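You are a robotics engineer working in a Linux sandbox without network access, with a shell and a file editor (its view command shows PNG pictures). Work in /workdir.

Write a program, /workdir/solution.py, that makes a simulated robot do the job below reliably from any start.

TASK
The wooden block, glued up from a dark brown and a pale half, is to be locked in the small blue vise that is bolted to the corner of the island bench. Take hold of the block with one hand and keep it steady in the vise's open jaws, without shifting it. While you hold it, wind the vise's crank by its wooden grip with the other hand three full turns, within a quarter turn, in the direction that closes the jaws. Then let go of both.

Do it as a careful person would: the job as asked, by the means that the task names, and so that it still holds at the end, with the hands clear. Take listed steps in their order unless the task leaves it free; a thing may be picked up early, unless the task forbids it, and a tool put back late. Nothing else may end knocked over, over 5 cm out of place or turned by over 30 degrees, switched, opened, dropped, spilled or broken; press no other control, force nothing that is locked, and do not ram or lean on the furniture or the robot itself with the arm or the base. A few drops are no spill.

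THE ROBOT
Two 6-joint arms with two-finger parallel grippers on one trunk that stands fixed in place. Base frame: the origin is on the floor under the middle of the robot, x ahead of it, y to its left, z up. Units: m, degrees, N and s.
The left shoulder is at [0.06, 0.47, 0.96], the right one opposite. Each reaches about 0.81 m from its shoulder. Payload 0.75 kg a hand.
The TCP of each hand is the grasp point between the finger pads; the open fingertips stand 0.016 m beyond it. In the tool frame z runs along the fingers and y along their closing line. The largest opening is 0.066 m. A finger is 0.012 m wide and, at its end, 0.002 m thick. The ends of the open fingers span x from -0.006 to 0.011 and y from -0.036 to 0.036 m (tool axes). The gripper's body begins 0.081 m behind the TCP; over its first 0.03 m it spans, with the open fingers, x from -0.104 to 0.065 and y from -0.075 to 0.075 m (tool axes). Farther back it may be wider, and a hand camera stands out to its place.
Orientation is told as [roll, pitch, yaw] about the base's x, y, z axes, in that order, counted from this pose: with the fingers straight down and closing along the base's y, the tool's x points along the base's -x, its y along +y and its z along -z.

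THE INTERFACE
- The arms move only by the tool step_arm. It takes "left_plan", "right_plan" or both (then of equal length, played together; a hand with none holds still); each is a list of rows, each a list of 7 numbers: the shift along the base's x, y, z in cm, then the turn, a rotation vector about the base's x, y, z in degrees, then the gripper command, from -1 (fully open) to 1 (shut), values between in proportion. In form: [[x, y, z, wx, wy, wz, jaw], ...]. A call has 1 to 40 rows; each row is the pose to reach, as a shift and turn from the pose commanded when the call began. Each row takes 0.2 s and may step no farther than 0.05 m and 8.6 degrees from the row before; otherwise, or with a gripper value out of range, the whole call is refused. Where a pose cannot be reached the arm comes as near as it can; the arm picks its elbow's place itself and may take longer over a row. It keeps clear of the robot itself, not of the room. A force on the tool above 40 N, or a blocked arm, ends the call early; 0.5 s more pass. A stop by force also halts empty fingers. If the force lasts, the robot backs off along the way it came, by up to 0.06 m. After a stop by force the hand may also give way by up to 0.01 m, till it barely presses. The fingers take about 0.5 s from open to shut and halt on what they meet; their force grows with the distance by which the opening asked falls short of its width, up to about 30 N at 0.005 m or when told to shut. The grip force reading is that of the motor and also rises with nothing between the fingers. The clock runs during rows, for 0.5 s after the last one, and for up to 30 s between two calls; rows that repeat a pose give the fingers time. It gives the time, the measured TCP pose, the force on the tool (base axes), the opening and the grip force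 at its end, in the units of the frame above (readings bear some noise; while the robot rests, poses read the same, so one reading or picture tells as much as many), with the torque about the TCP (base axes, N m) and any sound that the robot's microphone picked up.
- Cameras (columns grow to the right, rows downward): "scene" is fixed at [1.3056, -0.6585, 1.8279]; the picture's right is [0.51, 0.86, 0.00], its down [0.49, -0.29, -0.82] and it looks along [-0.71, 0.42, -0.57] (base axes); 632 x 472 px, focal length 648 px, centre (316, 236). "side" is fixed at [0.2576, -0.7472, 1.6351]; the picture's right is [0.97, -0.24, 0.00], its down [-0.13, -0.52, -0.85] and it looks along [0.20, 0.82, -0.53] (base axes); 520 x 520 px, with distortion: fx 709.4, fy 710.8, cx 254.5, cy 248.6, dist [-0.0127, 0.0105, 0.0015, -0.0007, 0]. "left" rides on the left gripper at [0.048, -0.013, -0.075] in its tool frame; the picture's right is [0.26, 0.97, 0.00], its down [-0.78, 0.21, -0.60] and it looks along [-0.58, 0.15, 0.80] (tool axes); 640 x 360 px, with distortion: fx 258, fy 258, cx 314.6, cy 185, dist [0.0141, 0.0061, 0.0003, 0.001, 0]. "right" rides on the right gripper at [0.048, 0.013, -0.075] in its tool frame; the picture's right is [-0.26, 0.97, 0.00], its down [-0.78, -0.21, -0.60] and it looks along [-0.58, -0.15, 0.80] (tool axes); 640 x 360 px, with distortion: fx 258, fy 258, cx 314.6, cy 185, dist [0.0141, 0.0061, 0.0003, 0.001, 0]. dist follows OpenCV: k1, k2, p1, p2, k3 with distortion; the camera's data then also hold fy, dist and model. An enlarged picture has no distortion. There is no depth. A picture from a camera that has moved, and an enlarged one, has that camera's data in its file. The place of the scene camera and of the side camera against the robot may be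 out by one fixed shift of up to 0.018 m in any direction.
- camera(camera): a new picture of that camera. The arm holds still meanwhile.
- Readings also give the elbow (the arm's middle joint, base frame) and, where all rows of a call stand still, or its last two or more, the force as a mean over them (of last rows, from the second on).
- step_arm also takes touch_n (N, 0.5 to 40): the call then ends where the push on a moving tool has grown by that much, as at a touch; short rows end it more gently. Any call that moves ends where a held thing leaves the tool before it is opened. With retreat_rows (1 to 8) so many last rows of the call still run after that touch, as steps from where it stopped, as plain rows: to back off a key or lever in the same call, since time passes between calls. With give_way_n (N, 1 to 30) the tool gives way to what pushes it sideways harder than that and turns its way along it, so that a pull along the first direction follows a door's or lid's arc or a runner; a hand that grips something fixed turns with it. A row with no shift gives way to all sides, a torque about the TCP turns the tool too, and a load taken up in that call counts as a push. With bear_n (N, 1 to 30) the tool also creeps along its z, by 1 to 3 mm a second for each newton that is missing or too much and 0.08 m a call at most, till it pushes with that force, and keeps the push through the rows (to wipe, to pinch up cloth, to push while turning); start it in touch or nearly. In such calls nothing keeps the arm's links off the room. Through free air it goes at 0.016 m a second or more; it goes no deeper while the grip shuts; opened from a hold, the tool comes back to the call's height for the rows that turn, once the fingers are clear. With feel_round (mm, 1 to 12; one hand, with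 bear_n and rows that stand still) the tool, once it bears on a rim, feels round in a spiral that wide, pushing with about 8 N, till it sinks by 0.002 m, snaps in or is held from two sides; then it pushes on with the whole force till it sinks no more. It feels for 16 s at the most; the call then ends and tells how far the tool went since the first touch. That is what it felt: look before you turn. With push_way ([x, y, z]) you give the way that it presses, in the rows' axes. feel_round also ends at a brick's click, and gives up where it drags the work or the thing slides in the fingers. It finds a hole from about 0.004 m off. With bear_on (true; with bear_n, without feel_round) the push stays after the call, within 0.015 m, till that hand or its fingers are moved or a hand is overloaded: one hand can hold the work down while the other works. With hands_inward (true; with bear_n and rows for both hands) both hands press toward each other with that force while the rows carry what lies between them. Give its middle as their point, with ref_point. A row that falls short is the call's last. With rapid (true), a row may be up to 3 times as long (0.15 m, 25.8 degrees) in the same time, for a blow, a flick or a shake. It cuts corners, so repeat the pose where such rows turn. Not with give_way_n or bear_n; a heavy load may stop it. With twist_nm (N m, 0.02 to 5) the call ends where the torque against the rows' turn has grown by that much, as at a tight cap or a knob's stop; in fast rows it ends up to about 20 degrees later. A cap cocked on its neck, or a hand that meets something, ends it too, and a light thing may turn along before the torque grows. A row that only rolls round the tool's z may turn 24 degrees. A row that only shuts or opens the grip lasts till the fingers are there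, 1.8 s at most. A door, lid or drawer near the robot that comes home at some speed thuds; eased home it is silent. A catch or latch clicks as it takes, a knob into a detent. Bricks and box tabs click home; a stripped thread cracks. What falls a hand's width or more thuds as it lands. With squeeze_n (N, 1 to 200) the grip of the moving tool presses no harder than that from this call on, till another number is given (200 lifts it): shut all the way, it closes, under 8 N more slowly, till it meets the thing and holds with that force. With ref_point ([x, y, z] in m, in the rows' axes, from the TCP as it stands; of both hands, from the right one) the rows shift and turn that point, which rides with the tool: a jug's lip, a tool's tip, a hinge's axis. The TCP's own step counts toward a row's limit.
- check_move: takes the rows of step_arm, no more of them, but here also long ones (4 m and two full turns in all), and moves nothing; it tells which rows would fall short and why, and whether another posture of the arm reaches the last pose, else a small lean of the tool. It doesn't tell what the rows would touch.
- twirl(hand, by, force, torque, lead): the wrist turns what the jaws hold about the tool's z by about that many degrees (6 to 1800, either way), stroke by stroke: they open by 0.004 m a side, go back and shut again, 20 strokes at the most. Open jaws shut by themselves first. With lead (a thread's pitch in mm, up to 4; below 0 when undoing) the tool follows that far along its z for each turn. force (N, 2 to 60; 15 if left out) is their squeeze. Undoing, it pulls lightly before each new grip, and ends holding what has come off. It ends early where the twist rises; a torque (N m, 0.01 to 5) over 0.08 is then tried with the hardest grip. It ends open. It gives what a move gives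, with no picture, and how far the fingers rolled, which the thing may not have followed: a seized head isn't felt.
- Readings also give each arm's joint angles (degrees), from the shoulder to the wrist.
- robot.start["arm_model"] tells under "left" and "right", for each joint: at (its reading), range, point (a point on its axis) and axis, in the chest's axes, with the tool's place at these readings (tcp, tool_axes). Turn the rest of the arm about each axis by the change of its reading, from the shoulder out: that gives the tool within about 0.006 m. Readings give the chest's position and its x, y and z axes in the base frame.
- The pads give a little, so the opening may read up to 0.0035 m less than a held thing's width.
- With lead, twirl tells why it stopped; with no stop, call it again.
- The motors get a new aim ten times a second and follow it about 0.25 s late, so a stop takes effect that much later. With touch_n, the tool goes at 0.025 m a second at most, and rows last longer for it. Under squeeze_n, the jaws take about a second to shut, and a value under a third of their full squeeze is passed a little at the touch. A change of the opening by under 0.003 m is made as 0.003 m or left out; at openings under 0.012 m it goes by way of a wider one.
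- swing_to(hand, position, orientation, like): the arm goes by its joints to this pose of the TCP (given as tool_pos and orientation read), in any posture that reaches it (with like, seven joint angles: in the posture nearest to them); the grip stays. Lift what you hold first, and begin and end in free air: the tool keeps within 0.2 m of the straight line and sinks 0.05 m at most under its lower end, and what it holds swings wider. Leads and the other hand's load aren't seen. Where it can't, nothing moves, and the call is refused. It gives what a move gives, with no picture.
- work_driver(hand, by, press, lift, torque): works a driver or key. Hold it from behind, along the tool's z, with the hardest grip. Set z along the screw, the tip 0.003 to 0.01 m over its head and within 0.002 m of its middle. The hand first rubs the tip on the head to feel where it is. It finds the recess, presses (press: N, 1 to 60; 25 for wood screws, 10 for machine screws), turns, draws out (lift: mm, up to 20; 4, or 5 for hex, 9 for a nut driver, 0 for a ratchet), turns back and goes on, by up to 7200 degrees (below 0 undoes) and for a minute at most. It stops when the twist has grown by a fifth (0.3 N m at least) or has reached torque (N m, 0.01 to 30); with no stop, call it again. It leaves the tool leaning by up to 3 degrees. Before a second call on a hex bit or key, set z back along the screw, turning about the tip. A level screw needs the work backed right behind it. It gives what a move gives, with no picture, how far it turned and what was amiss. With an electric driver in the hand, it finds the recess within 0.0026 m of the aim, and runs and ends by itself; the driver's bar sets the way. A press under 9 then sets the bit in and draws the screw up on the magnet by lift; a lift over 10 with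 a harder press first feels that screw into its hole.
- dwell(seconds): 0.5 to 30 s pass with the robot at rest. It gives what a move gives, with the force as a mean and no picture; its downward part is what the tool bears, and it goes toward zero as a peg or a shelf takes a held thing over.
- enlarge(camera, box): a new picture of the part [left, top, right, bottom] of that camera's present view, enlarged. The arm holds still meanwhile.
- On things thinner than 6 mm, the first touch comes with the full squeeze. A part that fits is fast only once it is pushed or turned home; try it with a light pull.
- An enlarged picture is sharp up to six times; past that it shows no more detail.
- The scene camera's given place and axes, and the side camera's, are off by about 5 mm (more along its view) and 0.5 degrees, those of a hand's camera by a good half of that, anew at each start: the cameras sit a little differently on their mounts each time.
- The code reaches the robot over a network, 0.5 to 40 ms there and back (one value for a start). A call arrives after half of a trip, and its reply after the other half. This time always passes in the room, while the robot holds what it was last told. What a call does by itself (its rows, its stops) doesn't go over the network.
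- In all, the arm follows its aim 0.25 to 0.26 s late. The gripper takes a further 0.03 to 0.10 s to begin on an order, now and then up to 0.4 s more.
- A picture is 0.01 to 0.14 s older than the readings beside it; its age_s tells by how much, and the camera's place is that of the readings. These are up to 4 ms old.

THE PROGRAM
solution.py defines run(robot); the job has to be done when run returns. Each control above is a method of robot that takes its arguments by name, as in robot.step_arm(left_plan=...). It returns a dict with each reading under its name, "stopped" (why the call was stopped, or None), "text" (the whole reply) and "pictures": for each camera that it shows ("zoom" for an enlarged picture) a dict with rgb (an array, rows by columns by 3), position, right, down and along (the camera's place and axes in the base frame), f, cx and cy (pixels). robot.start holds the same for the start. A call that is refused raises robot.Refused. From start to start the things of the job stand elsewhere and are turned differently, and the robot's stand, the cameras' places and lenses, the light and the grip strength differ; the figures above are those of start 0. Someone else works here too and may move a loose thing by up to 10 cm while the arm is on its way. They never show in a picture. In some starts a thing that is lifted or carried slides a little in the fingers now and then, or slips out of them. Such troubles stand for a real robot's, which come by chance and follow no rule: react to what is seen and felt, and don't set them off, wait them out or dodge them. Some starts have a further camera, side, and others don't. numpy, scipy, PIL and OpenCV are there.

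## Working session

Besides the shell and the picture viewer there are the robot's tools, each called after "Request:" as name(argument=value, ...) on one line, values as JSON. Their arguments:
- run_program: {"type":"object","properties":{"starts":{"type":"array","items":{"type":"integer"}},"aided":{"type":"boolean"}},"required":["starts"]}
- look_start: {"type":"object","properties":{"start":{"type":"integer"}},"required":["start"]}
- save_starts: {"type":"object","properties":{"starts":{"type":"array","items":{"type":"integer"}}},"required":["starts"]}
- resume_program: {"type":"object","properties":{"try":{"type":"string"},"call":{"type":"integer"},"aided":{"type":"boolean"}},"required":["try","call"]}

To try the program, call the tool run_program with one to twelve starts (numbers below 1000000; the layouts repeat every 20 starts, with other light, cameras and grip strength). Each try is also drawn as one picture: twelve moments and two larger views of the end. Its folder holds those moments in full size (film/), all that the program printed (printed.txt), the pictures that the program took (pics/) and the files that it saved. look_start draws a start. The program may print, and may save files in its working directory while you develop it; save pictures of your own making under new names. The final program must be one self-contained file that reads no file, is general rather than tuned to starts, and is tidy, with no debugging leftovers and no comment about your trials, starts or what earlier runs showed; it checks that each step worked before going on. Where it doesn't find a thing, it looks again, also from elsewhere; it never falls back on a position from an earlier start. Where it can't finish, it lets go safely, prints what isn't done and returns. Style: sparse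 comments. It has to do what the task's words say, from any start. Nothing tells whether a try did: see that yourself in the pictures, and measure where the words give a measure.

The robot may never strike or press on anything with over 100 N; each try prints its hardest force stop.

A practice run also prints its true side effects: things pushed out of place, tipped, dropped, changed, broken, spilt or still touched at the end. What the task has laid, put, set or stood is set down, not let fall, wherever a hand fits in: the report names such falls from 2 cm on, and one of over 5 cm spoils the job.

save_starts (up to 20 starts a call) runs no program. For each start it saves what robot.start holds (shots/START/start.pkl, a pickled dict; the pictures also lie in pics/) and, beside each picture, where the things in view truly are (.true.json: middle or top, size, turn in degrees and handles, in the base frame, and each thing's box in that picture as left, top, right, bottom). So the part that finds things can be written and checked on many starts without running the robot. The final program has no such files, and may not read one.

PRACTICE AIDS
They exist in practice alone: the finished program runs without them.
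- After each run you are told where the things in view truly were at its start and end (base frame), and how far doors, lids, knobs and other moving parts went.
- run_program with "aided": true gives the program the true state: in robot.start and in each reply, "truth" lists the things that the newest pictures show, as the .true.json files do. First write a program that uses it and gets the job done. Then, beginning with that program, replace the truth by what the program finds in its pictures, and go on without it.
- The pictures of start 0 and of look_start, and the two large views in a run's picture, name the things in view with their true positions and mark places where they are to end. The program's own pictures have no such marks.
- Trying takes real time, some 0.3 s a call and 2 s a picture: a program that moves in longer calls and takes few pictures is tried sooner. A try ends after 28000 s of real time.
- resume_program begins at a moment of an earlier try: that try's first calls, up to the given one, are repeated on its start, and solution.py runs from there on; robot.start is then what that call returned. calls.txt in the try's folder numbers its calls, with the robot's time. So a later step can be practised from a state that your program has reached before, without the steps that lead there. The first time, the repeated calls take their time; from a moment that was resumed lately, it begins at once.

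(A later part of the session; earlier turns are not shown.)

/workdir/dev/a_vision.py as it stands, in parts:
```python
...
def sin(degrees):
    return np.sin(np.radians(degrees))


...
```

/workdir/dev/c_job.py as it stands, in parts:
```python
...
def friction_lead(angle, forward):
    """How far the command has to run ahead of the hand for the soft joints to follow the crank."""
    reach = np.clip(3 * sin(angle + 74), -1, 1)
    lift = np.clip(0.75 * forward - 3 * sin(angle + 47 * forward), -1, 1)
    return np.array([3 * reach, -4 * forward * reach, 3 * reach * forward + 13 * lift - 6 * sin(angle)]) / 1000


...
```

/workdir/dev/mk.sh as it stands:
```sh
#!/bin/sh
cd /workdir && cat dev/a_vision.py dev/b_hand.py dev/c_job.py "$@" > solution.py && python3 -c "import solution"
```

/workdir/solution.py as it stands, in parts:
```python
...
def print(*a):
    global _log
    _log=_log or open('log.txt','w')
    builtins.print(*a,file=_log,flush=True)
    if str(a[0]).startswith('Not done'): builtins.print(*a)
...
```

Request:
run_program(starts=[37,57,77], aided=true)

```text
start 37: the program ran to its end; ended at 254 s after 208 calls; force stops 1, the hardest at 40 N; side effects: none; picture: runs/024_start37/film.png
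truly, at the start (base frame, m): glued block middle [0.54, 0.191, 0.935], turned 0.0 degrees; vise crank middle [0.54, 0.025, 0.922], turned to 0.0 degrees (shut 0.0, open 1800.0); vise jaw middle [0.54, 0.116, 0.917], slid to 0.0 (shut -0.001, open 0.041); pouring medium pump middle [0.515, 0.43, 1.025], slid to -0.0 (shut 0.0, open 0.013)
truly, at the end (base frame, m): glued block middle [0.543, 0.193, 0.935], turned 0.0 degrees; vise crank middle [0.549, 0.05, 0.921], turned to 1096.1 degrees (shut 0.0, open 1800.0); vise jaw middle [0.54, 0.141, 0.917], slid to 0.0244 (shut -0.001, open 0.041); pouring medium pump middle [0.515, 0.43, 1.025], slid to -0.0 (shut 0.0, open 0.013); pouring medium jar middle [0.5, 0.43, 0.921], turned 90.0 degrees; badge press lever middle [0.802, 0.296, 1.143], turned to -0.0 degrees (shut 0.0, open 80.0); badge press ram middle [0.84, 0.26, 0.946], slid to -0.0 (shut -0.001, open 0.036)
truly, parts that move: vise crank turns from 0 (shut) to 1800 (open) degrees: 0 at the start, 0 to 1097.5 on the way, 1096.1 at the end; vise jaw slides from -1 (shut) to 41 (open) mm: 0 at the start, 0 to 24.4 on the way, 24.4 at the end; pouring medium pump slides from 0 (shut) to 13 (open) mm: -0 at the start, -0 to -0 on the way, -0 at the end; badge press lever turns from 0 (shut) to 80 (open) degrees: -0 at the start, -0 to -0 on the way, -0 at the end; badge press ram slides from -1 (shut) to 36 (open) mm: -0 at the start, -0 to -0 on the way, -0 at the end; badge press die tray slides from 0 (shut) to 85 (open) mm: 0 at the start, 0 to 0 on the way, 0 at the end

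start 57: the program ran to its end; ended at 223 s after 190 calls; force stops 0; side effects: none; picture: runs/024_start57/film.png
truly, at the start (base frame, m): glued block middle [0.54, 0.191, 0.935], turned 0.0 degrees; vise crank middle [0.54, 0.025, 0.922], turned to 0.0 degrees (shut 0.0, open 1800.0); vise jaw middle [0.54, 0.116, 0.917], slid to 0.0 (shut -0.001, open 0.041); pouring medium pump middle [0.515, 0.43, 1.025], slid to -0.0 (shut 0.0, open 0.013); pouring medium jar middle [0.5, 0.43, 0.921], turned 90.0 degrees
truly, at the end (base frame, m): glued block middle [0.541, 0.193, 0.935], turned 0.0 degrees; vise crank middle [0.547, 0.049, 0.921], turned to 1093.2 degrees (shut 0.0, open 1800.0); vise jaw middle [0.54, 0.14, 0.917], slid to 0.0243 (shut -0.001, open 0.041); pouring medium pump middle [0.515, 0.43, 1.025], slid to -0.0 (shut 0.0, open 0.013); pouring medium jar middle [0.5, 0.43, 0.921], turned 90.0 degrees; badge press lever middle [0.802, 0.296, 1.143], turned to -0.0 degrees (shut 0.0, open 80.0); badge press ram middle [0.84, 0.26, 0.946], slid to -0.0 (shut -0.001, open 0.036)
truly, parts that move: vise crank turns from 0 (shut) to 1800 (open) degrees: 0 at the start, 0 to 1093.2 on the way, 1093.2 at the end; vise jaw slides from -1 (shut) to 41 (open) mm: 0 at the start, 0 to 24.3 on the way, 24.3 at the end; pouring medium pump slides from 0 (shut) to 13 (open) mm: -0 at the start, -0 to -0 on the way, -0 at the end; badge press lever turns from 0 (shut) to 80 (open) degrees: -0 at the start, -0 to -0 on the way, -0 at the end; badge press ram slides from -1 (shut) to 36 (open) mm: -0 at the start, -0 to -0 on the way, -0 at the end; badge press die tray slides from 0 (shut) to 85 (open) mm: 0 at the start, 0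 to 0 on the way, 0 at the end

start 77: the program ran to its end; ended at 230 s after 198 calls; force stops 0; side effects: none; picture: runs/024_start77/film.png
truly, at the start (base frame, m): glued block middle [0.54, 0.191, 0.935], turned 0.0 degrees; vise crank middle [0.54, 0.025, 0.922], turned to 0.0 degrees (shut 0.0, open 1800.0); vise jaw middle [0.54, 0.116, 0.917], slid to 0.0 (shut -0.001, open 0.041); pouring medium pump middle [0.515, 0.43, 1.025], slid to -0.0 (shut 0.0, open 0.013)
truly, at the end (base frame, m): glued block middle [0.542, 0.193, 0.935], turned 0.0 degrees; vise crank middle [0.549, 0.05, 0.921], turned to 1095.7 degrees (shut 0.0, open 1800.0); vise jaw middle [0.54, 0.141, 0.917], slid to 0.0243 (shut -0.001, open 0.041); pouring medium pump middle [0.515, 0.43, 1.025], slid to -0.0 (shut 0.0, open 0.013); pouring medium jar middle [0.5, 0.43, 0.921], turned 90.0 degrees; badge press lever middle [0.802, 0.296, 1.143], turned to -0.0 degrees (shut 0.0, open 80.0); badge press ram middle [0.84, 0.26, 0.946], slid to -0.0 (shut -0.001, open 0.036)
truly, parts that move: vise crank turns from 0 (shut) to 1800 (open) degrees: 0 at the start, 0 to 1095.8 on the way, 1095.7 at the end; vise jaw slides from -1 (shut) to 41 (open) mm: 0 at the start, 0 to 24.4 on the way, 24.3 at the end; pouring medium pump slides from 0 (shut) to 13 (open) mm: -0 at the start, -0 to -0 on the way, -0 at the end; badge press lever turns from 0 (shut) to 80 (open) degrees: -0 at the start, -0 to -0 on the way, -0 at the end; badge press ram slides from -1 (shut) to 36 (open) mm: -0 at the start, -0 to -0 on the way, -0 at the end; badge press die tray slides from 0 (shut) to 85 (open) mm: 0 at the start, 0 to 0 on the way, 0 at the end; resin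 lamp start button slides from 0 (shut) to 4 (open) mm: -0 at the start, -0 to -0 on the way, -0 at the end
```

```bash
cd /workdir && python3 dev/sum.py 024 s | grep -v '^$' | grep -v lq
```

```text
== 024_start37
 steps 65 q>0.6 r 65.5..69.4 u -9.7..22.9 v -5.8..5.3 |F|<34 end 1096.9 L [ -1.8 138.2  86.8]..[  0.3 143.8  87.3]
  L [ -2.1 140.5  87.1] grasp@0(u0,v0) grasp@284(u9,v2) grasp@645(u9,v-2) grasp@897(u23,v-6) STOP@991 NF@1009 grasp@998(u3,v1)
== 024_start57
 steps 67 q>0.7 r 66.4..69.0 u -2.4..21.7 v -5.7..6.2 |F|<34 end 1091.5 L [ -3.5 141.   87.2]..[ -2.3 142.8  87.8]
  L [ -3.4 142.2  87.5] grasp@0(u0,v0) grasp@285(u7,v1) grasp@878(u22,v-3)
== 024_start77
 steps 71 q>0.57 r 65.9..69.8 u 1.0..20.9 v -3.8..6.4 |F|<35 end 1094.0 L [ -1.  140.6  87.3]..[  0.5 143.7  88. ]
  L [ -1.4 141.1  88. ] grasp@0(u0,v0) grasp@442(u20,v2) grasp@895(u21,v-4)
```

```bash
cd /workdir && cat > dev/e12.py <<'EOF'


def friction_lead(angle, forward):
    reach = np.clip(3 * sin(angle + 74) + 0.4, -1, 1) if False else np.clip(3 * sin(angle + 69) - 0.3, -1, 1)
    lift = np.clip(0.75 * forward - 3 * sin(angle + 47 * forward), -1, 1)
    return np.array([3 * reach, -4 * forward * reach, 3 * reach * forward + 16 * lift - 6 * sin(angle)]) / 1000
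EOF
dev/mk.sh dev/dbg.py dev/e12.py
```

```text
(no output)
```

Request:
run_program(starts=[37,77], aided=true)

```text
start 37: the program ran to its end; ended at 231 s after 198 calls; force stops 0; side effects: none; picture: runs/025_start37/film.png
truly, at the start (base frame, m): glued block middle [0.54, 0.191, 0.935], turned 0.0 degrees; vise crank middle [0.54, 0.025, 0.922], turned to 0.0 degrees (shut 0.0, open 1800.0); vise jaw middle [0.54, 0.116, 0.917], slid to 0.0 (shut -0.001, open 0.041); pouring medium pump middle [0.515, 0.43, 1.025], slid to -0.0 (shut 0.0, open 0.013)
truly, at the end (base frame, m): glued block middle [0.541, 0.193, 0.935], turned 0.0 degrees; vise crank middle [0.548, 0.049, 0.921], turned to 1095.0 degrees (shut 0.0, open 1800.0); vise jaw middle [0.54, 0.14, 0.917], slid to 0.0243 (shut -0.001, open 0.041); pouring medium pump middle [0.515, 0.43, 1.025], slid to -0.0 (shut 0.0, open 0.013); pouring medium jar middle [0.5, 0.43, 0.921], turned 90.0 degrees; badge press lever middle [0.802, 0.296, 1.143], turned to -0.0 degrees (shut 0.0, open 80.0); badge press ram middle [0.84, 0.26, 0.946], slid to -0.0 (shut -0.001, open 0.036)
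truly, parts that move: vise crank turns from 0 (shut) to 1800 (open) degrees: 0 at the start, 0 to 1095.2 on the way, 1095 at the end; vise jaw slides from -1 (shut) to 41 (open) mm: 0 at the start, 0 to 24.3 on the way, 24.3 at the end; pouring medium pump slides from 0 (shut) to 13 (open) mm: -0 at the start, -0 to -0 on the way, -0 at the end; badge press lever turns from 0 (shut) to 80 (open) degrees: -0 at the start, -0 to -0 on the way, -0 at the end; badge press ram slides from -1 (shut) to 36 (open) mm: -0 at the start, -0 to -0 on the way, -0 at the end; badge press die tray slides from 0 (shut) to 85 (open) mm: 0 at the start, 0 to 0 on the way, 0 at the end; resin lamp start button slides from 0 (shut) to 4 (open) mm: -0 at the start, -0 to -0 on the way, -0 at the end

start 77: the program ran to its end; ended at 212 s after 184 calls; force stops 0; side effects: none; picture: runs/025_start77/film.png
truly, at the start (base frame, m): glued block middle [0.54, 0.191, 0.935], turned 0.0 degrees; vise crank middle [0.54, 0.025, 0.922], turned to 0.0 degrees (shut 0.0, open 1800.0); vise jaw middle [0.54, 0.116, 0.917], slid to 0.0 (shut -0.001, open 0.041); pouring medium pump middle [0.515, 0.43, 1.025], slid to -0.0 (shut 0.0, open 0.013)
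truly, at the end (base frame, m): glued block middle [0.542, 0.193, 0.935], turned 0.0 degrees; vise crank middle [0.548, 0.049, 0.921], turned to 1095.1 degrees (shut 0.0, open 1800.0); vise jaw middle [0.54, 0.14, 0.917], slid to 0.0243 (shut -0.001, open 0.041); pouring medium pump middle [0.515, 0.43, 1.025], slid to -0.0 (shut 0.0, open 0.013); pouring medium jar middle [0.5, 0.43, 0.921], turned 90.0 degrees; badge press lever middle [0.802, 0.296, 1.143], turned to -0.0 degrees (shut 0.0, open 80.0); badge press ram middle [0.84, 0.26, 0.946], slid to -0.0 (shut -0.001, open 0.036)
truly, parts that move: vise crank turns from 0 (shut) to 1800 (open) degrees: 0 at the start, 0 to 1095.3 on the way, 1095.1 at the end; vise jaw slides from -1 (shut) to 41 (open) mm: 0 at the start, 0 to 24.3 on the way, 24.3 at the end; pouring medium pump slides from 0 (shut) to 13 (open) mm: -0 at the start, -0 to -0 on the way, -0 at the end; badge press lever turns from 0 (shut) to 80 (open) degrees: -0 at the start, -0 to -0 on the way, -0 at the end; badge press ram slides from -1 (shut) to 36 (open) mm: -0 at the start, -0 to -0 on the way, -0 at the end; badge press die tray slides from 0 (shut) to 85 (open) mm: 0 at the start, 0 to 0 on the way, 0 at the end; resin lamp start button slides from 0 (shut) to 4 (open) mm: -0 at the start, -0 to -0 on the way, -0 at the end
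```

```bash
cd /workdir && python3 dev/sum.py 025 s | grep -v '^$' | grep -v lq; python3 dev/sum.py 025_start37 w | sed -n 2p
```

```text
== 025_start37
 steps 68 q>0.64 r 66.3..69.4 u -5.4..18.8 v -2.9..3.1 |F|<36 end 1094.4 L [1.000e-01 1.412e+02 8.570e+01]..[  1.  143.8  86.4]
  L [  0.4 143.3  86.5] grasp@0(u0,v0) grasp@280(u6,v2) grasp@639(u7,v-1) grasp@1002(u9,v1)
== 025_start77
 steps 69 q>0.58 r 66.2..69.1 u -1.5..19.3 v -5.7..5.3 |F|<34 end 1094.4 L [  0.  141.7  86.5]..[  0.8 143.3  87.1]
  L [ -1.  142.9  87. ] grasp@0(u0,v0) grasp@284(u5,v1)
-1 u-4 v-56 F-11,-10,3 l1,2,10 open | -0 u-4 v1 F-14,-13,3 l2,4,10 open | 17 u-1 v3 F-19,-17,6 l3,2,7 | 38 u2 v3 F-17,-14,7 l1,1,6 | 55 u5 v3 F-14,-10,8 l3,-0,2 | 72 u8 v3 F-11,-7,11 l3,-1,-3 | 98 u10 v2 F-13,-8,11 l3,1,3 | 103 u11 v2 F3,1,7 l-4,5,-1 | 116 u11 v2 F13,8,4 l-10,9,4 | 139 u11 v2 F18,11,0 l-7,11,22 | 163 u15 v2 F19,13,-3 l-5,11,26 | 188 u18 v2 F21,14,-6 l-5,11,29 | 208 u17 v2 F20,13,-6 l-7,12,32 | 229 u14 v2 F20,12,-8 l-8,12,34 | 246 u12 v2 F19,12,-10 l-10,13,38 | 262 u9 v2 F20,11,-12 l-12,13,44 | 278 u7 v2 F20,13,-15 l-12,13,50 | 280 u6 v2 F19,16,-26 l-5,10,74 | 280 u6 v2 F8,8,-28 l2,7,87 | 291 u9 v3 F2,1,6 l0,1,5 open | 292 u5 v1 F14,12,-11 l0,2,29 open | 292 u-3 v2 F12,12,-10 l-0,3,30 open | 295 u-3 v3 F-12,-8,-11 l13,-2,46 | 314 u-0 v3 F-8,-1,-11 l13,-6,44 | 332 u-3 v1 F-17,-11,-5 l14,-5,28 | 350 u-3 v1 F-20,-13,3 l14,-5,15 | 369 u-0 v1 F-21,-14,3 l12,-6,15 | 388 u4 v1 F-19,-12,4 l10,-6,14 | 404 u6 v1 F-21,-13,6 l10,-5,10 | 421 u9 v1 F-20,-13,8 l8,-6,7 | 437 u12 v1 F-12,-8,9 l6,-6,2 | 457 u13 v-1 F-10,-5,9 l2,-2,1 | 466 u13 v-2 F16,13,3 l-5,4,1 | 480 u10 v-3 F13,7,2 l-9,10,8 | 501 u11 v-3 F19,12,-6 l-7,12,22 | 523 u15 v-3 F16,8,-7 l-7,12,25 | 544 u18 v-3 F20,12,-11 l-10,14,28 | 566 u17 v-2 F21,12,-11 l-11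,15,31 | 586 u14 v-2 F22,12,-12 l-13,16,34 | 604 u12 v-2 F20,9,-16 l-15,18,38 | 621 u10 v-2 F20,7,-17 l-17,19,43 | 635 u8 v-1 F14,2,-19 l-17,19,51 | 639 u7 v-1 F14,6,-29 l-12,17,70 | 639 u7 v-1 F14,6,-32 l-5,14,79 | 651 u4 v0 F4,4,1 l0,1,15 open | 651 u-0 v2 F12,11,-9 l0,1,24 open | 651 u-4 v3 F11,14,-12 l2,1,29 open | 650 u-3 v2 F-13,-9,-10 l14,-2,45 | 666 u-1 v2 F-7,1,-14 l17,-6,50 | 686 u-2 v0 F-12,-4,-8 l16,-6,36 | 709 u-5 v-0 F-21,-13,3 l14,-5,18 | 729 u-2 v-0 F-21,-16,1 l12,-5,18 | 749 u0 v0 F-23,-14,3 l12,-5,16 | 769 u4 v-0 F-23,-17,5 l10,-5,16 | 785 u7 v0 F-21,-13,7 l10,-5,10 | 803 u10 v-0 F-20,-12,10 l9,-5,7 | 820 u13 v-0 F-16,-11,10 l4,-1,5 | 824 u13 v-0 F16,12,4 l-5,4,0 | 838 u10 v-2 F15,8,2 l-9,10,6 | 858 u11 v-2 F17,11,-5 l-8,12,22 | 879 u14 v-2 F19,10,-7 l-9,13,24 | 904 u18 v-1 F20,11,-11 l-8,14,28 | 926 u19 v-1 F15,7,-12 l-10,15,31 | 944 u16 v-1 F21,10,-14 l-14,17,35 | 963 u14 v-1 F20,9,-16 l-15,18,38 | 980 u11 v-1 F21,10,-18 l-17,19,44 | 993 u10 v-0 F17,8,-20 l-18,20,50 | 1001 u9 v-0 F18,10,-25 l-13,18,64 | 1001 u9 v0 F6,-2,-28 l-6,14,78 | 1002 u9 v1 F0,-6,-28 l1,10,86 | 1015 u6 v1 F5,7,2 l1,-0,12 open | 1015 u1 v2 F12,11,-8 l0,1,27 open | 1015 u-3 v2 F4,7,-9 l2,1,33 open | 1015 u-2 v2 F-12,-8,-11 l14,-2,43 | 1031 u1 v2 F-8,-1,-11 l15,-6,44 | 1048 u0 v1 F-17,-10,-4 l16,-5,30 | 1067 u1 v1 F-20,-15,4 l12,-6,15 | 1081 u4 v1 F-19,-14,3 l11,-5,15 | 1094 u7 v1 F-21,-15,3 l10,-5,14 | 
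```

```bash
cd /workdir && grep -n -m1 -B7 -A5 "open r 0.066" runs/025_start37/log.txt | sed 's/ L\[[^|]*|/ /' | cut -c1-150; grep -n "camera" runs/025_start37/calls.txt | awk '$2>66 && $2<84' | tr '\n' ';'
```

```text
38-grip t72 q0.83 a  208.2 r67.0 u 16.6 v 1.8 dy 2.0 F[20.3, 13.3, -6.1] lag[-6.6 11.7 31.5] g14.6 [540, 191, 935] 0.0 0 206.5 
39-grip t74 q0.77 a  228.9 r67.3 u 14.2 v 1.6 dy 1.7 F[19.8, 11.9, -8.0] lag[-7.7 12.2 33.5] g15.1 [540, 191, 935] 0.0 0 226.9 
40-grip t76 q0.78 a  246.2 r67.9 u 11.7 v 1.9 dy 1.1 F[19.2, 11.5, -10.0] lag[-9.8 12.6 38.3] g15.7 [540, 191, 935] 0.0 0 243.9 
41-grip t78 q0.81 a  262.4 r68.2 u  9.4 v 1.9 dy 0.7 F[19.9, 10.6, -11.7] lag[-11.7  13.2  43.8] g16.2 [540, 191, 935] 0.0 0 260.3 
42-grip t79 q0.81 a  277.8 r68.4 u  7.2 v 2.1 dy 0.2 F[19.8, 13.0, -14.6] lag[-11.6  12.6  50.4] g16.5 [540, 191, 935] 0.0 0 275.6 
43-grip t81 q0.78 a  280.4 r68.3 u  6.4 v 1.5 dy-0.7 F[19.1, 16.1, -25.5] lag[-4.8 10.2 73.5] g16.8 [540, 191, 935] 0.0 0 278.5 
44-grip t83 q0.86 a  280.3 r67.7 u  6.5 v 1.6 dy-0.7 F[8.0, 7.8, -27.7] lag[ 2.2  6.6 87.2] g16.8 [540, 191, 935] 0.0 0 278.6 
45:   open r 0.066 -> 0.0658 0.0 pos [-58.7 -45.1  15.5]
46-grip t86 q0.69 a  291.4 r69.8 u  9.3 v 3.1 dy 0.3 F[2.4, 0.6, 6.4] lag[0.5 1.2 4.6] g65.8 [540, 191, 935] 0.0 0 290.0 
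47-grip t88 q0.66 a  291.9 r69.7 u  4.6 v 1.3 dy-0.1 F[13.5, 11.6, -10.9] lag[ 0.1  2.3 29. ] g65.8 [540, 191, 935] 0.0 0 290.0 
48-grip t90 q0.74 a  291.5 r69.9 u -2.9 v 1.5 dy 0.1 F[11.6, 11.5, -10.5] lag[-0.3  2.6 30.4] g65.8 [540, 191, 935] 0.0 0 290.0 
49-   open r 0 -> 0.0199 10.2 pos [-69.3 -46.3  26.5]
50-grip t97 q0.84 a  294.6 r68.9 u -2.9 v 2.8 dy-0.5 F[-12.1, -7.9, -11.4] lag[12.6 -1.8 45.6] g20.2 [540, 191, 935] 0.0 0 293.4 
44:44 66.2 s camera;46:46 68.1 s camera;48:48 70.1 s camera;50:50 72.0 s camera;52:52 73.8 s camera;54:54 75.7 s camera;56:56 77.5 s camera;58:58 79.3 s camera;60:60 81.2 s camera;62:62 83.2 s camera;
```

```bash
cd /workdir && cat > dev/e12.py <<'EOF'


def friction_lead(angle, forward):
    reach = np.clip(6 * sin(angle + 77), -1, 1)
    lift = np.clip(0.75 * forward - 3 * sin(angle + 47 * forward), -1, 1)
    return np.array([6 * reach, -4 * forward * reach, 1 * reach * forward + 16 * lift - 6 * sin(angle)]) / 1000
EOF
dev/mk.sh dev/dbg.py dev/e12.py
```

```text
(no output)
```

Request:
run_program(starts=[37,77], aided=true)

```text
start 37: the program ran to its end; ended at 191 s after 170 calls; force stops 0; side effects: none; picture: runs/026_start37/film.png
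truly, at the start (base frame, m): glued block middle [0.54, 0.191, 0.935], turned 0.0 degrees; vise crank middle [0.54, 0.025, 0.922], turned to 0.0 degrees (shut 0.0, open 1800.0); vise jaw middle [0.54, 0.116, 0.917], slid to 0.0 (shut -0.001, open 0.041); pouring medium pump middle [0.515, 0.43, 1.025], slid to -0.0 (shut 0.0, open 0.013)
truly, at the end (base frame, m): glued block middle [0.543, 0.193, 0.935], turned 0.0 degrees; vise crank middle [0.549, 0.049, 0.921], turned to 1095.4 degrees (shut 0.0, open 1800.0); vise jaw middle [0.54, 0.141, 0.917], slid to 0.0243 (shut -0.001, open 0.041); pouring medium pump middle [0.515, 0.43, 1.025], slid to -0.0 (shut 0.0, open 0.013); pouring medium jar middle [0.5, 0.43, 0.921], turned 90.0 degrees; badge press lever middle [0.802, 0.296, 1.143], turned to -0.0 degrees (shut 0.0, open 80.0); badge press ram middle [0.84, 0.26, 0.946], slid to -0.0 (shut -0.001, open 0.036)
truly, parts that move: vise crank turns from 0 (shut) to 1800 (open) degrees: 0 at the start, 0 to 1095.7 on the way, 1095.4 at the end; vise jaw slides from -1 (shut) to 41 (open) mm: 0 at the start, 0 to 24.3 on the way, 24.3 at the end; pouring medium pump slides from 0 (shut) to 13 (open) mm: -0 at the start, -0 to -0 on the way, -0 at the end; badge press lever turns from 0 (shut) to 80 (open) degrees: -0 at the start, -0 to -0 on the way, -0 at the end; badge press ram slides from -1 (shut) to 36 (open) mm: -0 at the start, -0 to -0 on the way, -0 at the end; badge press die tray slides from 0 (shut) to 85 (open) mm: 0 at the start, 0 to 0 on the way, 0 at the end; resin lamp start button slides from 0 (shut) to 4 (open) mm: -0 at the start, -0 to -0 on the way, -0 at the end

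start 77: the program ran to its end; ended at 199 s after 174 calls; force stops 0; side effects: none; picture: runs/026_start77/film.png
truly, at the start (base frame, m): glued block middle [0.54, 0.191, 0.935], turned 0.0 degrees; vise crank middle [0.54, 0.025, 0.922], turned to 0.0 degrees (shut 0.0, open 1800.0); vise jaw middle [0.54, 0.116, 0.917], slid to 0.0 (shut -0.001, open 0.041); pouring medium pump middle [0.515, 0.43, 1.025], slid to -0.0 (shut 0.0, open 0.013)
truly, at the end (base frame, m): glued block middle [0.542, 0.193, 0.935], turned 0.0 degrees; vise crank middle [0.548, 0.049, 0.921], turned to 1095.1 degrees (shut 0.0, open 1800.0); vise jaw middle [0.54, 0.14, 0.917], slid to 0.0243 (shut -0.001, open 0.041); pouring medium pump middle [0.515, 0.43, 1.025], slid to -0.0 (shut 0.0, open 0.013); pouring medium jar middle [0.5, 0.43, 0.921], turned 90.0 degrees; badge press lever middle [0.802, 0.296, 1.143], turned to -0.0 degrees (shut 0.0, open 80.0); badge press ram middle [0.84, 0.26, 0.946], slid to -0.0 (shut -0.001, open 0.036)
truly, parts that move: vise crank turns from 0 (shut) to 1800 (open) degrees: 0 at the start, 0 to 1095.3 on the way, 1095.1 at the end; vise jaw slides from -1 (shut) to 41 (open) mm: 0 at the start, 0 to 24.3 on the way, 24.3 at the end; pouring medium pump slides from 0 (shut) to 13 (open) mm: -0 at the start, -0 to -0 on the way, -0 at the end; badge press lever turns from 0 (shut) to 80 (open) degrees: -0 at the start, -0 to -0 on the way, -0 at the end; badge press ram slides from -1 (shut) to 36 (open) mm: -0 at the start, -0 to -0 on the way, -0 at the end; badge press die tray slides from 0 (shut) to 85 (open) mm: 0 at the start, 0 to 0 on the way, 0 at the end; resin lamp start button slides from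 0 (shut) to 4 (open) mm: -0 at the start, -0 to -0 on the way, -0 at the end
```

```bash
cd /workdir && python3 dev/sum.py 026 s | grep -v '^$' | grep -v lq; python3 dev/sum.py 026_start37 w | sed -n 2p
```

```text
== 026_start37
 steps 67 q>0.65 r 66.6..69.0 u -0.3..18.6 v -3.9..5.1 |F|<35 end 1094.1 L [-1.000e-01  1.402e+02  8.780e+01]..[  1.6 143.7  88.3]
  L [ -1.  141.7  88.3] grasp@0(u0,v0)
== 026_start77
 steps 68 q>0.48 r 65.7..69.0 u -0.1..19.4 v -5.5..6.6 |F|<35 end 1093.1 L [ -1.6 139.6  85.4]..[  0.  143.5  86.1]
  L [ -1.5 141.   85.9] grasp@0(u0,v0)
-0 u-1 v-58 F-13,-11,2 l1,3,10 open | -0 u-3 v3 F-13,-14,3 l1,3,11 open | 14 u-0 v3 F-20,-16,6 l4,2,7 | 32 u4 v3 F-17,-12,7 l3,1,4 | 49 u6 v4 F-16,-14,8 l3,-0,2 | 66 u9 v4 F-11,-8,11 l1,-1,-2 | 85 u9 v2 F-8,-5,10 l1,-0,-4 | 104 u10 v1 F12,9,5 l-4,5,-2 | 115 u8 v0 F18,11,3 l-10,10,3 | 133 u6 v0 F17,12,-0 l-7,10,17 | 150 u9 v-0 F17,8,-1 l-8,11,20 | 171 u13 v0 F19,10,-2 l-7,12,22 | 193 u15 v0 F20,12,-3 l-8,12,25 | 214 u15 v0 F19,11,-6 l-10,13,27 | 233 u13 v0 F20,10,-7 l-13,14,30 | 252 u10 v0 F21,10,-9 l-14,15,34 | 266 u8 v0 F22,11,-11 l-16,16,41 | 279 u6 v0 F12,7,-14 l-8,12,51 | 282 u6 v1 F-2,-6,-18 l3,8,72 | 294 u9 v3 F4,5,-24 l8,2,83 | 313 u11 v3 F2,2,-16 l4,2,68 | 328 u8 v3 F-8,-5,-9 l9,1,53 | 346 u4 v3 F-20,-16,-0 l9,1,36 | 363 u5 v3 F-24,-20,-1 l9,0,35 | 377 u7 v4 F-24,-18,0 l9,-1,33 | 391 u9 v4 F-27,-20,2 l10,-2,29 | 402 u11 v5 F-26,-18,3 l10,-4,22 | 414 u13 v5 F-22,-15,7 l8,-5,14 | 422 u14 v5 F-17,-9,10 l9,-6,2 | 430 u15 v5 F-7,-1,12 l8,-7,-11 | 454 u15 v1 F4,6,9 l4,-4,-5 | 475 u12 v-3 F18,14,0 l-7,7,7 | 497 u12 v-3 F20,15,-1 l-4,8,26 | 520 u16 v-4 F21,16,-5 l-4,9,30 | 541 u16 v-4 F21,14,-7 l-5,11,33 | 562 u14 v-4 F20,13,-9 l-6,12,35 | 583 u12 v-4 F21,13,-8 l-8,14,37 | 602 u10 v-4 F18,9,-10 l-10,15,40 | 618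 u8 v-4 F20,11,-14 l-12,16,46 | 635 u6 v-2 F14,7,-13 l-10,15,51 | 642 u6 v-2 F-1,-6,-16 l2,10,68 | 657 u10 v1 F2,2,-20 l5,4,77 | 673 u10 v2 F2,2,-14 l4,3,69 | 691 u6 v2 F-12,-11,-8 l6,4,51 | 709 u4 v2 F-21,-19,0 l6,3,36 | 725 u5 v2 F-25,-21,1 l5,2,36 | 739 u6 v3 F-24,-22,-0 l7,1,34 | 750 u8 v4 F-26,-20,2 l10,-1,28 | 761 u10 v5 F-22,-17,5 l10,-3,22 | 774 u12 v5 F-23,-15,6 l9,-4,15 | 783 u14 v5 F-16,-11,10 l9,-5,3 | 795 u15 v4 F-11,-5,11 l6,-6,-5 | 810 u15 v1 F12,14,6 l0,-3,-10 | 834 u13 v-2 F15,10,3 l-8,7,3 | 862 u14 v-3 F21,16,-1 l-2,8,26 | 886 u18 v-3 F21,17,-6 l-2,9,31 | 909 u19 v-3 F22,17,-6 l-4,11,34 | 927 u17 v-3 F20,14,-9 l-8,12,38 | 948 u14 v-3 F20,14,-9 l-8,14,40 | 965 u12 v-3 F20,9,-12 l-12,15,45 | 983 u10 v-3 F18,9,-13 l-13,16,48 | 999 u8 v-2 F7,-0,-13 l-8,14,55 | 1003 u8 v-1 F-2,-4,-19 l4,9,75 | 1018 u12 v2 F4,6,-22 l6,3,81 | 1034 u13 v3 F2,1,-16 l5,2,70 | 1052 u8 v2 F-14,-11,-7 l7,2,51 | 1072 u6 v2 F-22,-21,1 l5,2,37 | 1086 u6 v3 F-24,-22,0 l8,1,36 | 1094 u8 v4 F-26,-22,0 l8,-1,36 | 
```

```bash
cd /workdir && python3 - <<'EOF'
p='dev/c_job.py';s=open(p).read()
s=s.replace("reach = np.clip(3 * sin(angle + 74), -1, 1)","reach = np.clip(6 * sin(angle + 77), -1, 1)")
old="np.array([3 * reach, -4 * forward * reach, 3 * reach * forward + 13 * lift - 6 * sin(angle)]) / 1000"
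assert old in s
s=s.replace(old,"np.array([6 * reach, -4 * forward * reach, forward * reach + 16 * lift - 6 * sin(angle)]) / 1000")
open(p,'w').write(s)
EOF
dev/mk.sh dev/dbg.py
```

```text
(no output)
```

Request:
run_program(starts=[36,25,27,39])

```text
start 36: the program ran to its end; ended at 181 s after 157 calls; force stops 0; side effects: none; picture: runs/027_start36/film.png
truly, at the start (base frame, m): glued block middle [0.54, 0.141, 0.935], turned 0.0 degrees; vise crank middle [0.54, -0.025, 0.922], turned to 0.0 degrees (shut 0.0, open 1800.0); resin lamp plug middle [0.492, 0.64, 0.935], turned 90.0 degrees; pouring medium pump middle [0.515, 0.38, 1.025], slid to -0.0 (shut 0.0, open 0.013); vise jaw middle [0.54, 0.066, 0.917], slid to 0.0 (shut -0.001, open 0.041); resin lamp cord middle [0.549, 0.614, 0.863]; pouring medium jar middle [0.5, 0.38, 0.921], turned 90.0 degrees
truly, at the end (base frame, m): glued block middle [0.542, 0.143, 0.935], turned 0.0 degrees; vise crank middle [0.548, -0.001, 0.921], turned to 1095.3 degrees (shut 0.0, open 1800.0); vise jaw middle [0.54, 0.091, 0.917], slid to 0.0243 (shut -0.001, open 0.041); pouring medium pump middle [0.515, 0.38, 1.025], slid to -0.0 (shut 0.0, open 0.013); pouring medium jar middle [0.5, 0.38, 0.921], turned 90.0 degrees; badge press lever middle [0.802, 0.246, 1.143], turned to -0.0 degrees (shut 0.0, open 80.0); badge blank middle [0.748, 0.334, 0.852], turned 89.0 degrees; badge press ram middle [0.84, 0.21, 0.946], slid to -0.0 (shut -0.001, open 0.036)
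truly, parts that move: vise crank turns from 0 (shut) to 1800 (open) degrees: 0 at the start, 0 to 1095.4 on the way, 1095.3 at the end; pouring medium pump slides from 0 (shut) to 13 (open) mm: -0 at the start, -0 to -0 on the way, -0 at the end; vise jaw slides from -1 (shut) to 41 (open) mm: 0 at the start, 0 to 24.3 on the way, 24.3 at the end; badge press lever turns from 0 (shut) to 80 (open) degrees: -0 at the start, -0 to -0 on the way, -0 at the end; badge press ram slides from -1 (shut) to 36 (open) mm: -0 at the start, -0 to -0 on the way, -0 at the end; badge press die tray slides from 0 (shut) to 85 (open) mm: 0 at the start, 0 to 0 on the way, 0 at the end; resin lamp start button slides from 0 (shut) to 4 (open) mm: -0 at the start, -0 to -0 on the way, -0 at the end

start 25: the program ran to its end; ended at 185 s after 160 calls; force stops 0; side effects: none; picture: runs/027_start25/film.png
truly, at the start (base frame, m): glued block middle [0.59, 0.141, 0.935], turned 0.0 degrees; vise crank middle [0.59, -0.025, 0.922], turned to 0.0 degrees (shut 0.0, open 1800.0); vise jaw middle [0.59, 0.066, 0.917], slid to 0.0 (shut -0.001, open 0.041); pouring medium pump middle [0.565, 0.38, 1.025], slid to -0.0 (shut 0.0, open 0.013)
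truly, at the end (base frame, m): glued block middle [0.592, 0.143, 0.935], turned 0.0 degrees; vise crank middle [0.598, -0.001, 0.921], turned to 1095.2 degrees (shut 0.0, open 1800.0); vise jaw middle [0.59, 0.091, 0.917], slid to 0.0243 (shut -0.001, open 0.041); pouring medium pump middle [0.565, 0.38, 1.025], slid to -0.0 (shut 0.0, open 0.013); pouring medium jar middle [0.55, 0.38, 0.921], turned 90.0 degrees; badge blank middle [0.706, 0.334, 0.852], turned 89.0 degrees; badge press lever middle [0.852, 0.246, 1.143], turned to -0.0 degrees (shut 0.0, open 80.0); badge blank middle [0.786, 0.336, 0.852], turned 88.0 degrees; badge press ram middle [0.89, 0.21, 0.946], slid to -0.0 (shut -0.001, open 0.036)
truly, parts that move: vise crank turns from 0 (shut) to 1800 (open) degrees: 0 at the start, 0 to 1095.4 on the way, 1095.2 at the end; vise jaw slides from -1 (shut) to 41 (open) mm: 0 at the start, 0 to 24.3 on the way, 24.3 at the end; pouring medium pump slides from 0 (shut) to 13 (open) mm: -0 at the start, -0 to -0 on the way, -0 at the end; badge press lever turns from 0 (shut) to 80 (open) degrees: -0 at the start, -0 to -0 on the way, -0 at the end; badge press ram slides from -1 (shut) to 36 (open) mm: -0 at the start, -0 to -0 on the way, -0 at the end; badge press die tray slides from 0 (shut) to 85 (open) mm: 0 at the start, 0 to 0 on the way, 0 at the end

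start 27: the program ran to its end; ended at 188 s after 164 calls; force stops 0; side effects: none; picture: runs/027_start27/film.png
truly, at the start (base frame, m): glued block middle [0.59, 0.141, 0.935], turned 0.0 degrees; vise crank middle [0.59, -0.025, 0.922], turned to 0.0 degrees (shut 0.0, open 1800.0); vise jaw middle [0.59, 0.066, 0.917], slid to 0.0 (shut -0.001, open 0.041); pouring medium pump middle [0.565, 0.38, 1.025], slid to -0.0 (shut 0.0, open 0.013)
truly, at the end (base frame, m): glued block middle [0.592, 0.143, 0.935], turned 0.0 degrees; vise crank middle [0.598, -0.001, 0.921], turned to 1094.5 degrees (shut 0.0, open 1800.0); vise jaw middle [0.59, 0.09, 0.917], slid to 0.0243 (shut -0.001, open 0.041); pouring medium pump middle [0.565, 0.38, 1.025], slid to -0.0 (shut 0.0, open 0.013); pouring medium jar middle [0.55, 0.38, 0.921], turned 90.0 degrees; badge press lever middle [0.852, 0.246, 1.143], turned to -0.0 degrees (shut 0.0, open 80.0); badge press ram middle [0.89, 0.21, 0.946], slid to -0.0 (shut -0.001, open 0.036)
truly, parts that move: vise crank turns from 0 (shut) to 1800 (open) degrees: 0 at the start, 0 to 1094.6 on the way, 1094.5 at the end; vise jaw slides from -1 (shut) to 41 (open) mm: 0 at the start, 0 to 24.3 on the way, 24.3 at the end; pouring medium pump slides from 0 (shut) to 13 (open) mm: -0 at the start, -0 to -0 on the way, -0 at the end; badge press lever turns from 0 (shut) to 80 (open) degrees: -0 at the start, -0 to -0 on the way, -0 at the end; badge press ram slides from -1 (shut) to 36 (open) mm: -0 at the start, -0 to -0 on the way, -0 at the end; badge press die tray slides from 0 (shut) to 85 (open) mm: 0 at the start, 0 to 0 on the way, 0 at the end; resin lamp start button slides from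 0 (shut) to 4 (open) mm: -0 at the start, -0 to -0 on the way, -0 at the end

start 39: the program ran to its end; ended at 200 s after 173 calls; force stops 0; side effects: none; picture: runs/027_start39/film.png
truly, at the start (base frame, m): glued block middle [0.54, 0.141, 0.935], turned 0.0 degrees; vise crank middle [0.54, -0.025, 0.922], turned to 0.0 degrees (shut 0.0, open 1800.0); pouring medium pump middle [0.515, 0.38, 1.025], slid to -0.0 (shut 0.0, open 0.013); vise jaw middle [0.54, 0.066, 0.917], slid to 0.0 (shut -0.001, open 0.041); pouring medium jar middle [0.5, 0.38, 0.921], turned 90.0 degrees
truly, at the end (base frame, m): glued block middle [0.541, 0.143, 0.935], turned 0.0 degrees; vise crank middle [0.548, -0.001, 0.921], turned to 1093.7 degrees (shut 0.0, open 1800.0); vise jaw middle [0.54, 0.09, 0.917], slid to 0.0243 (shut -0.001, open 0.041); pouring medium pump middle [0.515, 0.38, 1.025], slid to -0.0 (shut 0.0, open 0.013); pouring medium jar middle [0.5, 0.38, 0.921], turned 90.0 degrees; badge blank middle [0.611, 0.334, 0.852], turned 89.0 degrees; badge press lever middle [0.802, 0.246, 1.143], turned to -0.0 degrees (shut 0.0, open 80.0); badge blank middle [0.691, 0.336, 0.852], turned 88.0 degrees; badge press ram middle [0.84, 0.21, 0.946], slid to -0.0 (shut -0.001, open 0.036); badge blank middle [0.771, 0.334, 0.852], turned 88.0 degrees
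truly, parts that move: vise crank turns from 0 (shut) to 1800 (open) degrees: 0 at the start, 0 to 1093.7 on the way, 1093.7 at the end; pouring medium pump slides from 0 (shut) to 13 (open) mm: -0 at the start, -0 to -0 on the way, -0 at the end; vise jaw slides from -1 (shut) to 41 (open) mm: 0 at the start, 0 to 24.3 on the way, 24.3 at the end; badge press lever turns from 0 (shut) to 80 (open) degrees: -0 at the start, -0 to -0 on the way, -0 at the end; badge press ram slides from -1 (shut) to 36 (open) mm: -0 at the start, -0 to -0 on the way, -0 at the end; badge press die tray slides from 0 (shut) to 85 (open) mm: 0 at the start, 0 to 0 on the way, 0 at the end; resin lamp start button slides from 0 (shut) to 4 (open) mm: -0 at the start, -0 to -0 on the way, -0 at the end
```

```bash
cd /workdir && python3 dev/sum.py 027 s | grep -v '^$' | grep -v lq; python3 dev/sum.py 027_start36 w | sed -n 2p
```

```text
== 027_start25
 steps 61 q>0.71 r 67.4..68.7 u -0.8..18.6 v -1.3..4.1 |F|<34 end 1092.5 L [ -3.5 140.4  86.5]..[ -1.6 143.8  87.1]
  L [ -4.2 142.4  87. ] grasp@0(u0,v0)
== 027_start27
 steps 63 q>0.67 r 67.4..70.5 u 0.6..16.5 v -1.0..5.7 |F|<33 end 1093.2 L [ -1.8 140.4  86. ]..[ -0.2 143.4  86.6]
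  L [ -2.2 141.3  86.6] grasp@0(u0,v0)
== 027_start36
 steps 60 q>0.46 r 65.8..71.5 u -6.5..12.1 v -1.0..7.5 |F|<35 end 1095.5 L [ -0.2 141.7  86.8]..[  1.1 143.5  87.6]
  L [ -0.7 142.8  87.1] grasp@0(u0,v0)
== 027_start39
 steps 66 q>0.62 r 67.3..70.6 u -0.2..17.9 v -0.9..6.2 |F|<35 end 1092.6 L [ -2.  140.3  87.5]..[ -0.3 143.6  88.1]
  L [ -1.8 142.   87.8] grasp@0(u0,v0)
-1 u-2 v-57 F-12,-7,3 l1,1,9 open | -0 u-5 v1 F-12,-9,2 l1,1,9 open | 19 u-2 v2 F-18,-12,5 l2,1,7 | 38 u1 v2 F-14,-7,7 l3,2,5 | 59 u4 v2 F-12,-6,7 l2,2,5 | 82 u8 v2 F-14,-8,8 l1,2,7 | 96 u10 v2 F-3,-5,8 l-4,6,3 | 109 u7 v1 F20,8,2 l-12,15,6 | 123 u4 v-0 F16,3,0 l-11,18,15 | 138 u2 v-1 F18,3,-0 l-11,19,24 | 154 u2 v-0 F16,-0,-1 l-11,20,23 | 175 u5 v8 F17,3,-1 l-10,18,25 | 198 u8 v3 F18,4,-4 l-9,16,26 | 221 u8 v3 F19,5,-4 l-10,15,26 | 242 u5 v3 F19,6,-7 l-10,14,26 | 262 u3 v2 F30,14,-11 l-13,14,28 | 276 u-0 v2 F14,7,-11 l-6,11,37 | 287 u-2 v2 F-3,-3,-13 l7,3,49 | 310 u-3 v2 F-5,-1,-10 l8,-0,46 | 334 u-6 v2 F-18,-12,0 l6,0,25 | 356 u-5 v2 F-19,-13,1 l5,1,11 | 377 u-2 v2 F-18,-13,3 l3,1,9 | 398 u2 v2 F-18,-11,3 l2,1,8 | 417 u6 v2 F-15,-9,6 l1,2,7 | 435 u8 v2 F-10,-6,8 l1,2,3 | 455 u11 v2 F-13,-8,9 l-0,3,3 | 468 u9 v0 F18,8,2 l-10,13,7 | 481 u5 v-1 F16,5,0 l-11,16,14 | 498 u4 v-1 F19,6,0 l-10,17,25 | 516 u5 v-0 F17,2,-2 l-9,18,26 | 534 u9 v1 F19,4,-3 l-10,18,28 | 556 u9 v2 F19,6,-4 l-8,17,29 | 578 u8 v2 F18,4,-5 l-10,16,30 | 600 u5 v2 F19,6,-6 l-9,15,28 | 620 u3 v2 F26,12,-10 l-12,16,30 | 634 u2 v1 F22,13,-14 l-8,13,39 | 646 u-0 v1 F-4,-4,-12 l5,4,51 | 666 u2 v1 F1,3,-15 l5,1,53 | 682 u2 v1 F-10,-6,-6 l5,1,41 | 704 u-3 v1 F-16,-11,-1 l4,2,22 | 722 u-1 v2 F-18,-14,-0 l3,2,17 | 740 u1 v2 F-18,-14,2 l4,2,15 | 756 u5 v3 F-16,-11,4 l4,1,11 | 772 u8 v4 F-17,-12,5 l2,1,8 | 788 u11 v4 F-8,-2,6 l-0,2,3 | 802 u12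 v4 F-5,-2,10 l-2,2,-2 | 823 u12 v2 F15,7,5 l-8,7,1 | 843 u7 v0 F15,6,0 l-9,13,15 | 857 u5 v0 F18,6,0 l-9,14,22 | 879 u8 v1 F18,6,-3 l-5,14,27 | 895 u9 v1 F20,6,-2 l-7,14,27 | 915 u9 v1 F18,8,-4 l-7,14,29 | 936 u8 v1 F18,6,-5 l-9,14,31 | 958 u5 v1 F18,7,-7 l-9,13,30 | 978 u4 v1 F24,11,-10 l-12,14,32 | 994 u1 v0 F25,17,-11 l-9,12,38 | 1004 u-1 v-0 F-3,-3,-12 l5,4,52 | 1024 u2 v-0 F1,3,-14 l6,0,54 | 1042 u2 v-0 F-10,-8,-4 l5,1,41 | 1065 u-3 v-0 F-18,-14,-1 l3,2,23 | 1083 u-2 v1 F-18,-14,0 l3,2,18 | 1096 u1 v2 F-20,-14,2 l4,1,16 | 
```

```bash
cd /workdir && dev/mk.sh && wc -l solution.py && awk 'length>120' solution.py | wc -l; python3 -m pyflakes solution.py 2>&1 | head; python3 - <<'EOF'
import re,collections
s=open('/workdir/solution.py').read()
names=set(re.findall(r'def (\w+)',s))|set(re.findall(r'\b([A-Z_]{2,})\b',s))
print([n for n in names if len(re.findall(r'\b'+n+r'\b',s))<2])
print(re.findall(r'truth|open\(|print\(.*',s))
EOF
grep -n "#" solution.py; sed -n '/def face_crank/,/def find_grip/p;/def turn_crank/,/def check_clamped/p' solution.py; cp solution.py dev/final_v1.py
```

```text
820 solution.py
0
python3.13: No module named pyflakes
['INTER_CUBIC', 'BORDER_REPLICATE']
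['print(f"Not done: the {hand.name} hand is not clear: {trouble}.")', 'print(f"Not done: {trouble}. The crank has been wound {job.wound / 360:.2f} of 3 turns.")']
8:# Vise frame: origin on the screw, y along it from the crank to the fixed jaw, z up.
135:# What can move on the vise: crank (degrees), jaw (mm), block shift (mm) and block turn (degrees).
539:# Three turns bring the jaw onto the block; a little more clamps it.
542:BLOCK_SLACK = 2  # mm between the block and the fixed jaw
589:                # The hand on the crank's side winds. The vise's x times forward points away from the robot.
755:        # While the grip rolls toward the fingertips, it jams unless the hand gives way at least as fast.
    def face_crank(self):
        for _ in range(3):
            if any(self.winder.swing_to(goal, WINDING_POSTURE) for goal in self.crank_vantages()):
                return
            self.winder.move_by(-0.04 * Y)
        raise Trouble("the hand finds no way to the crank")

    def place_grip(self, grip):
        turn = (np.degrees(np.arctan2(grip[0], grip[2])) - self.parts[CRANK] + 180) % 360 - 180
        self.grip = grip
        self.parts[CRANK] += turn

    def carry_grip(self, before):
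        """Expects the grip to have moved along with the hand."""
        self.place_grip(self.grip + (self.winder.position() - before) * [1, 0, 1])

    def find_grip(self):
    def turn_crank(self, step):
        """Leads the grip on by some degrees, drawing it back to its depth; tells whether it still sits well."""
        hand, angle, across = self.winder, self.parts[CRANK], self.across()
        miss, roll = hand.miss(self.at_grip())[0], self.depth(angle + step) - self.depth(angle)
        # While the grip rolls toward the fingertips, it jams unless the hand gives way at least as fast.
        draw = np.clip(miss @ across + roll, -0.004, roll if roll < 0 else 0.004) * across
        draw += np.clip(0.3 * miss[1], -0.001, 0.001) * Y
        relief = [0.0003, 0.0003, 0.0015] * (hand.force() - np.clip(hand.force(), [-22, -19, -17], [22, 19, 11]))
        path = [grip_middle(angle + step * t) + friction_lead(angle + step * t, self.forward) + (draw + relief) * t
                for t in np.linspace(0, 1, 7)]
        before = hand.position()
        stop = hand.play([(point - path[0], ZERO) for point in path[1:]])
        self.carry_grip(before)
        in_hand = self.find_grip() and self.holds_grip()
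        offset = hand.position() - self.grip
        return in_hand and not stop and -0.01 < offset @ across < 0.02 and -0.008 < offset[1] < 0.01

    def wind(self):
        first, stalls = self.parts[CRANK], 0
        for _ in range(150):
            if not self.holds_block():
                self.holder.withdraw()
                self.take_block()
            step = min(STEP, THREE_TURNS + CLAMPING - self.wound + 8)
            sits_well = self.turn_crank(step)
            gain, self.wound = self.parts[CRANK] - first - self.wound, self.parts[CRANK] - first
            stalls = stalls + 1 if gain < 0.2 * step else 0
            if self.wound > THREE_TURNS + (CLAMPING if stalls < 2 else 0):
                return
            if stalls > 10:
                break
            if not sits_well or stalls % 3 == 2:
                before = self.winder.position()
                self.winder.release()
                self.carry_grip(before)
                self.take_grip()
        raise Trouble("the crank does not turn any farther")

    def check_clamped(self):
```

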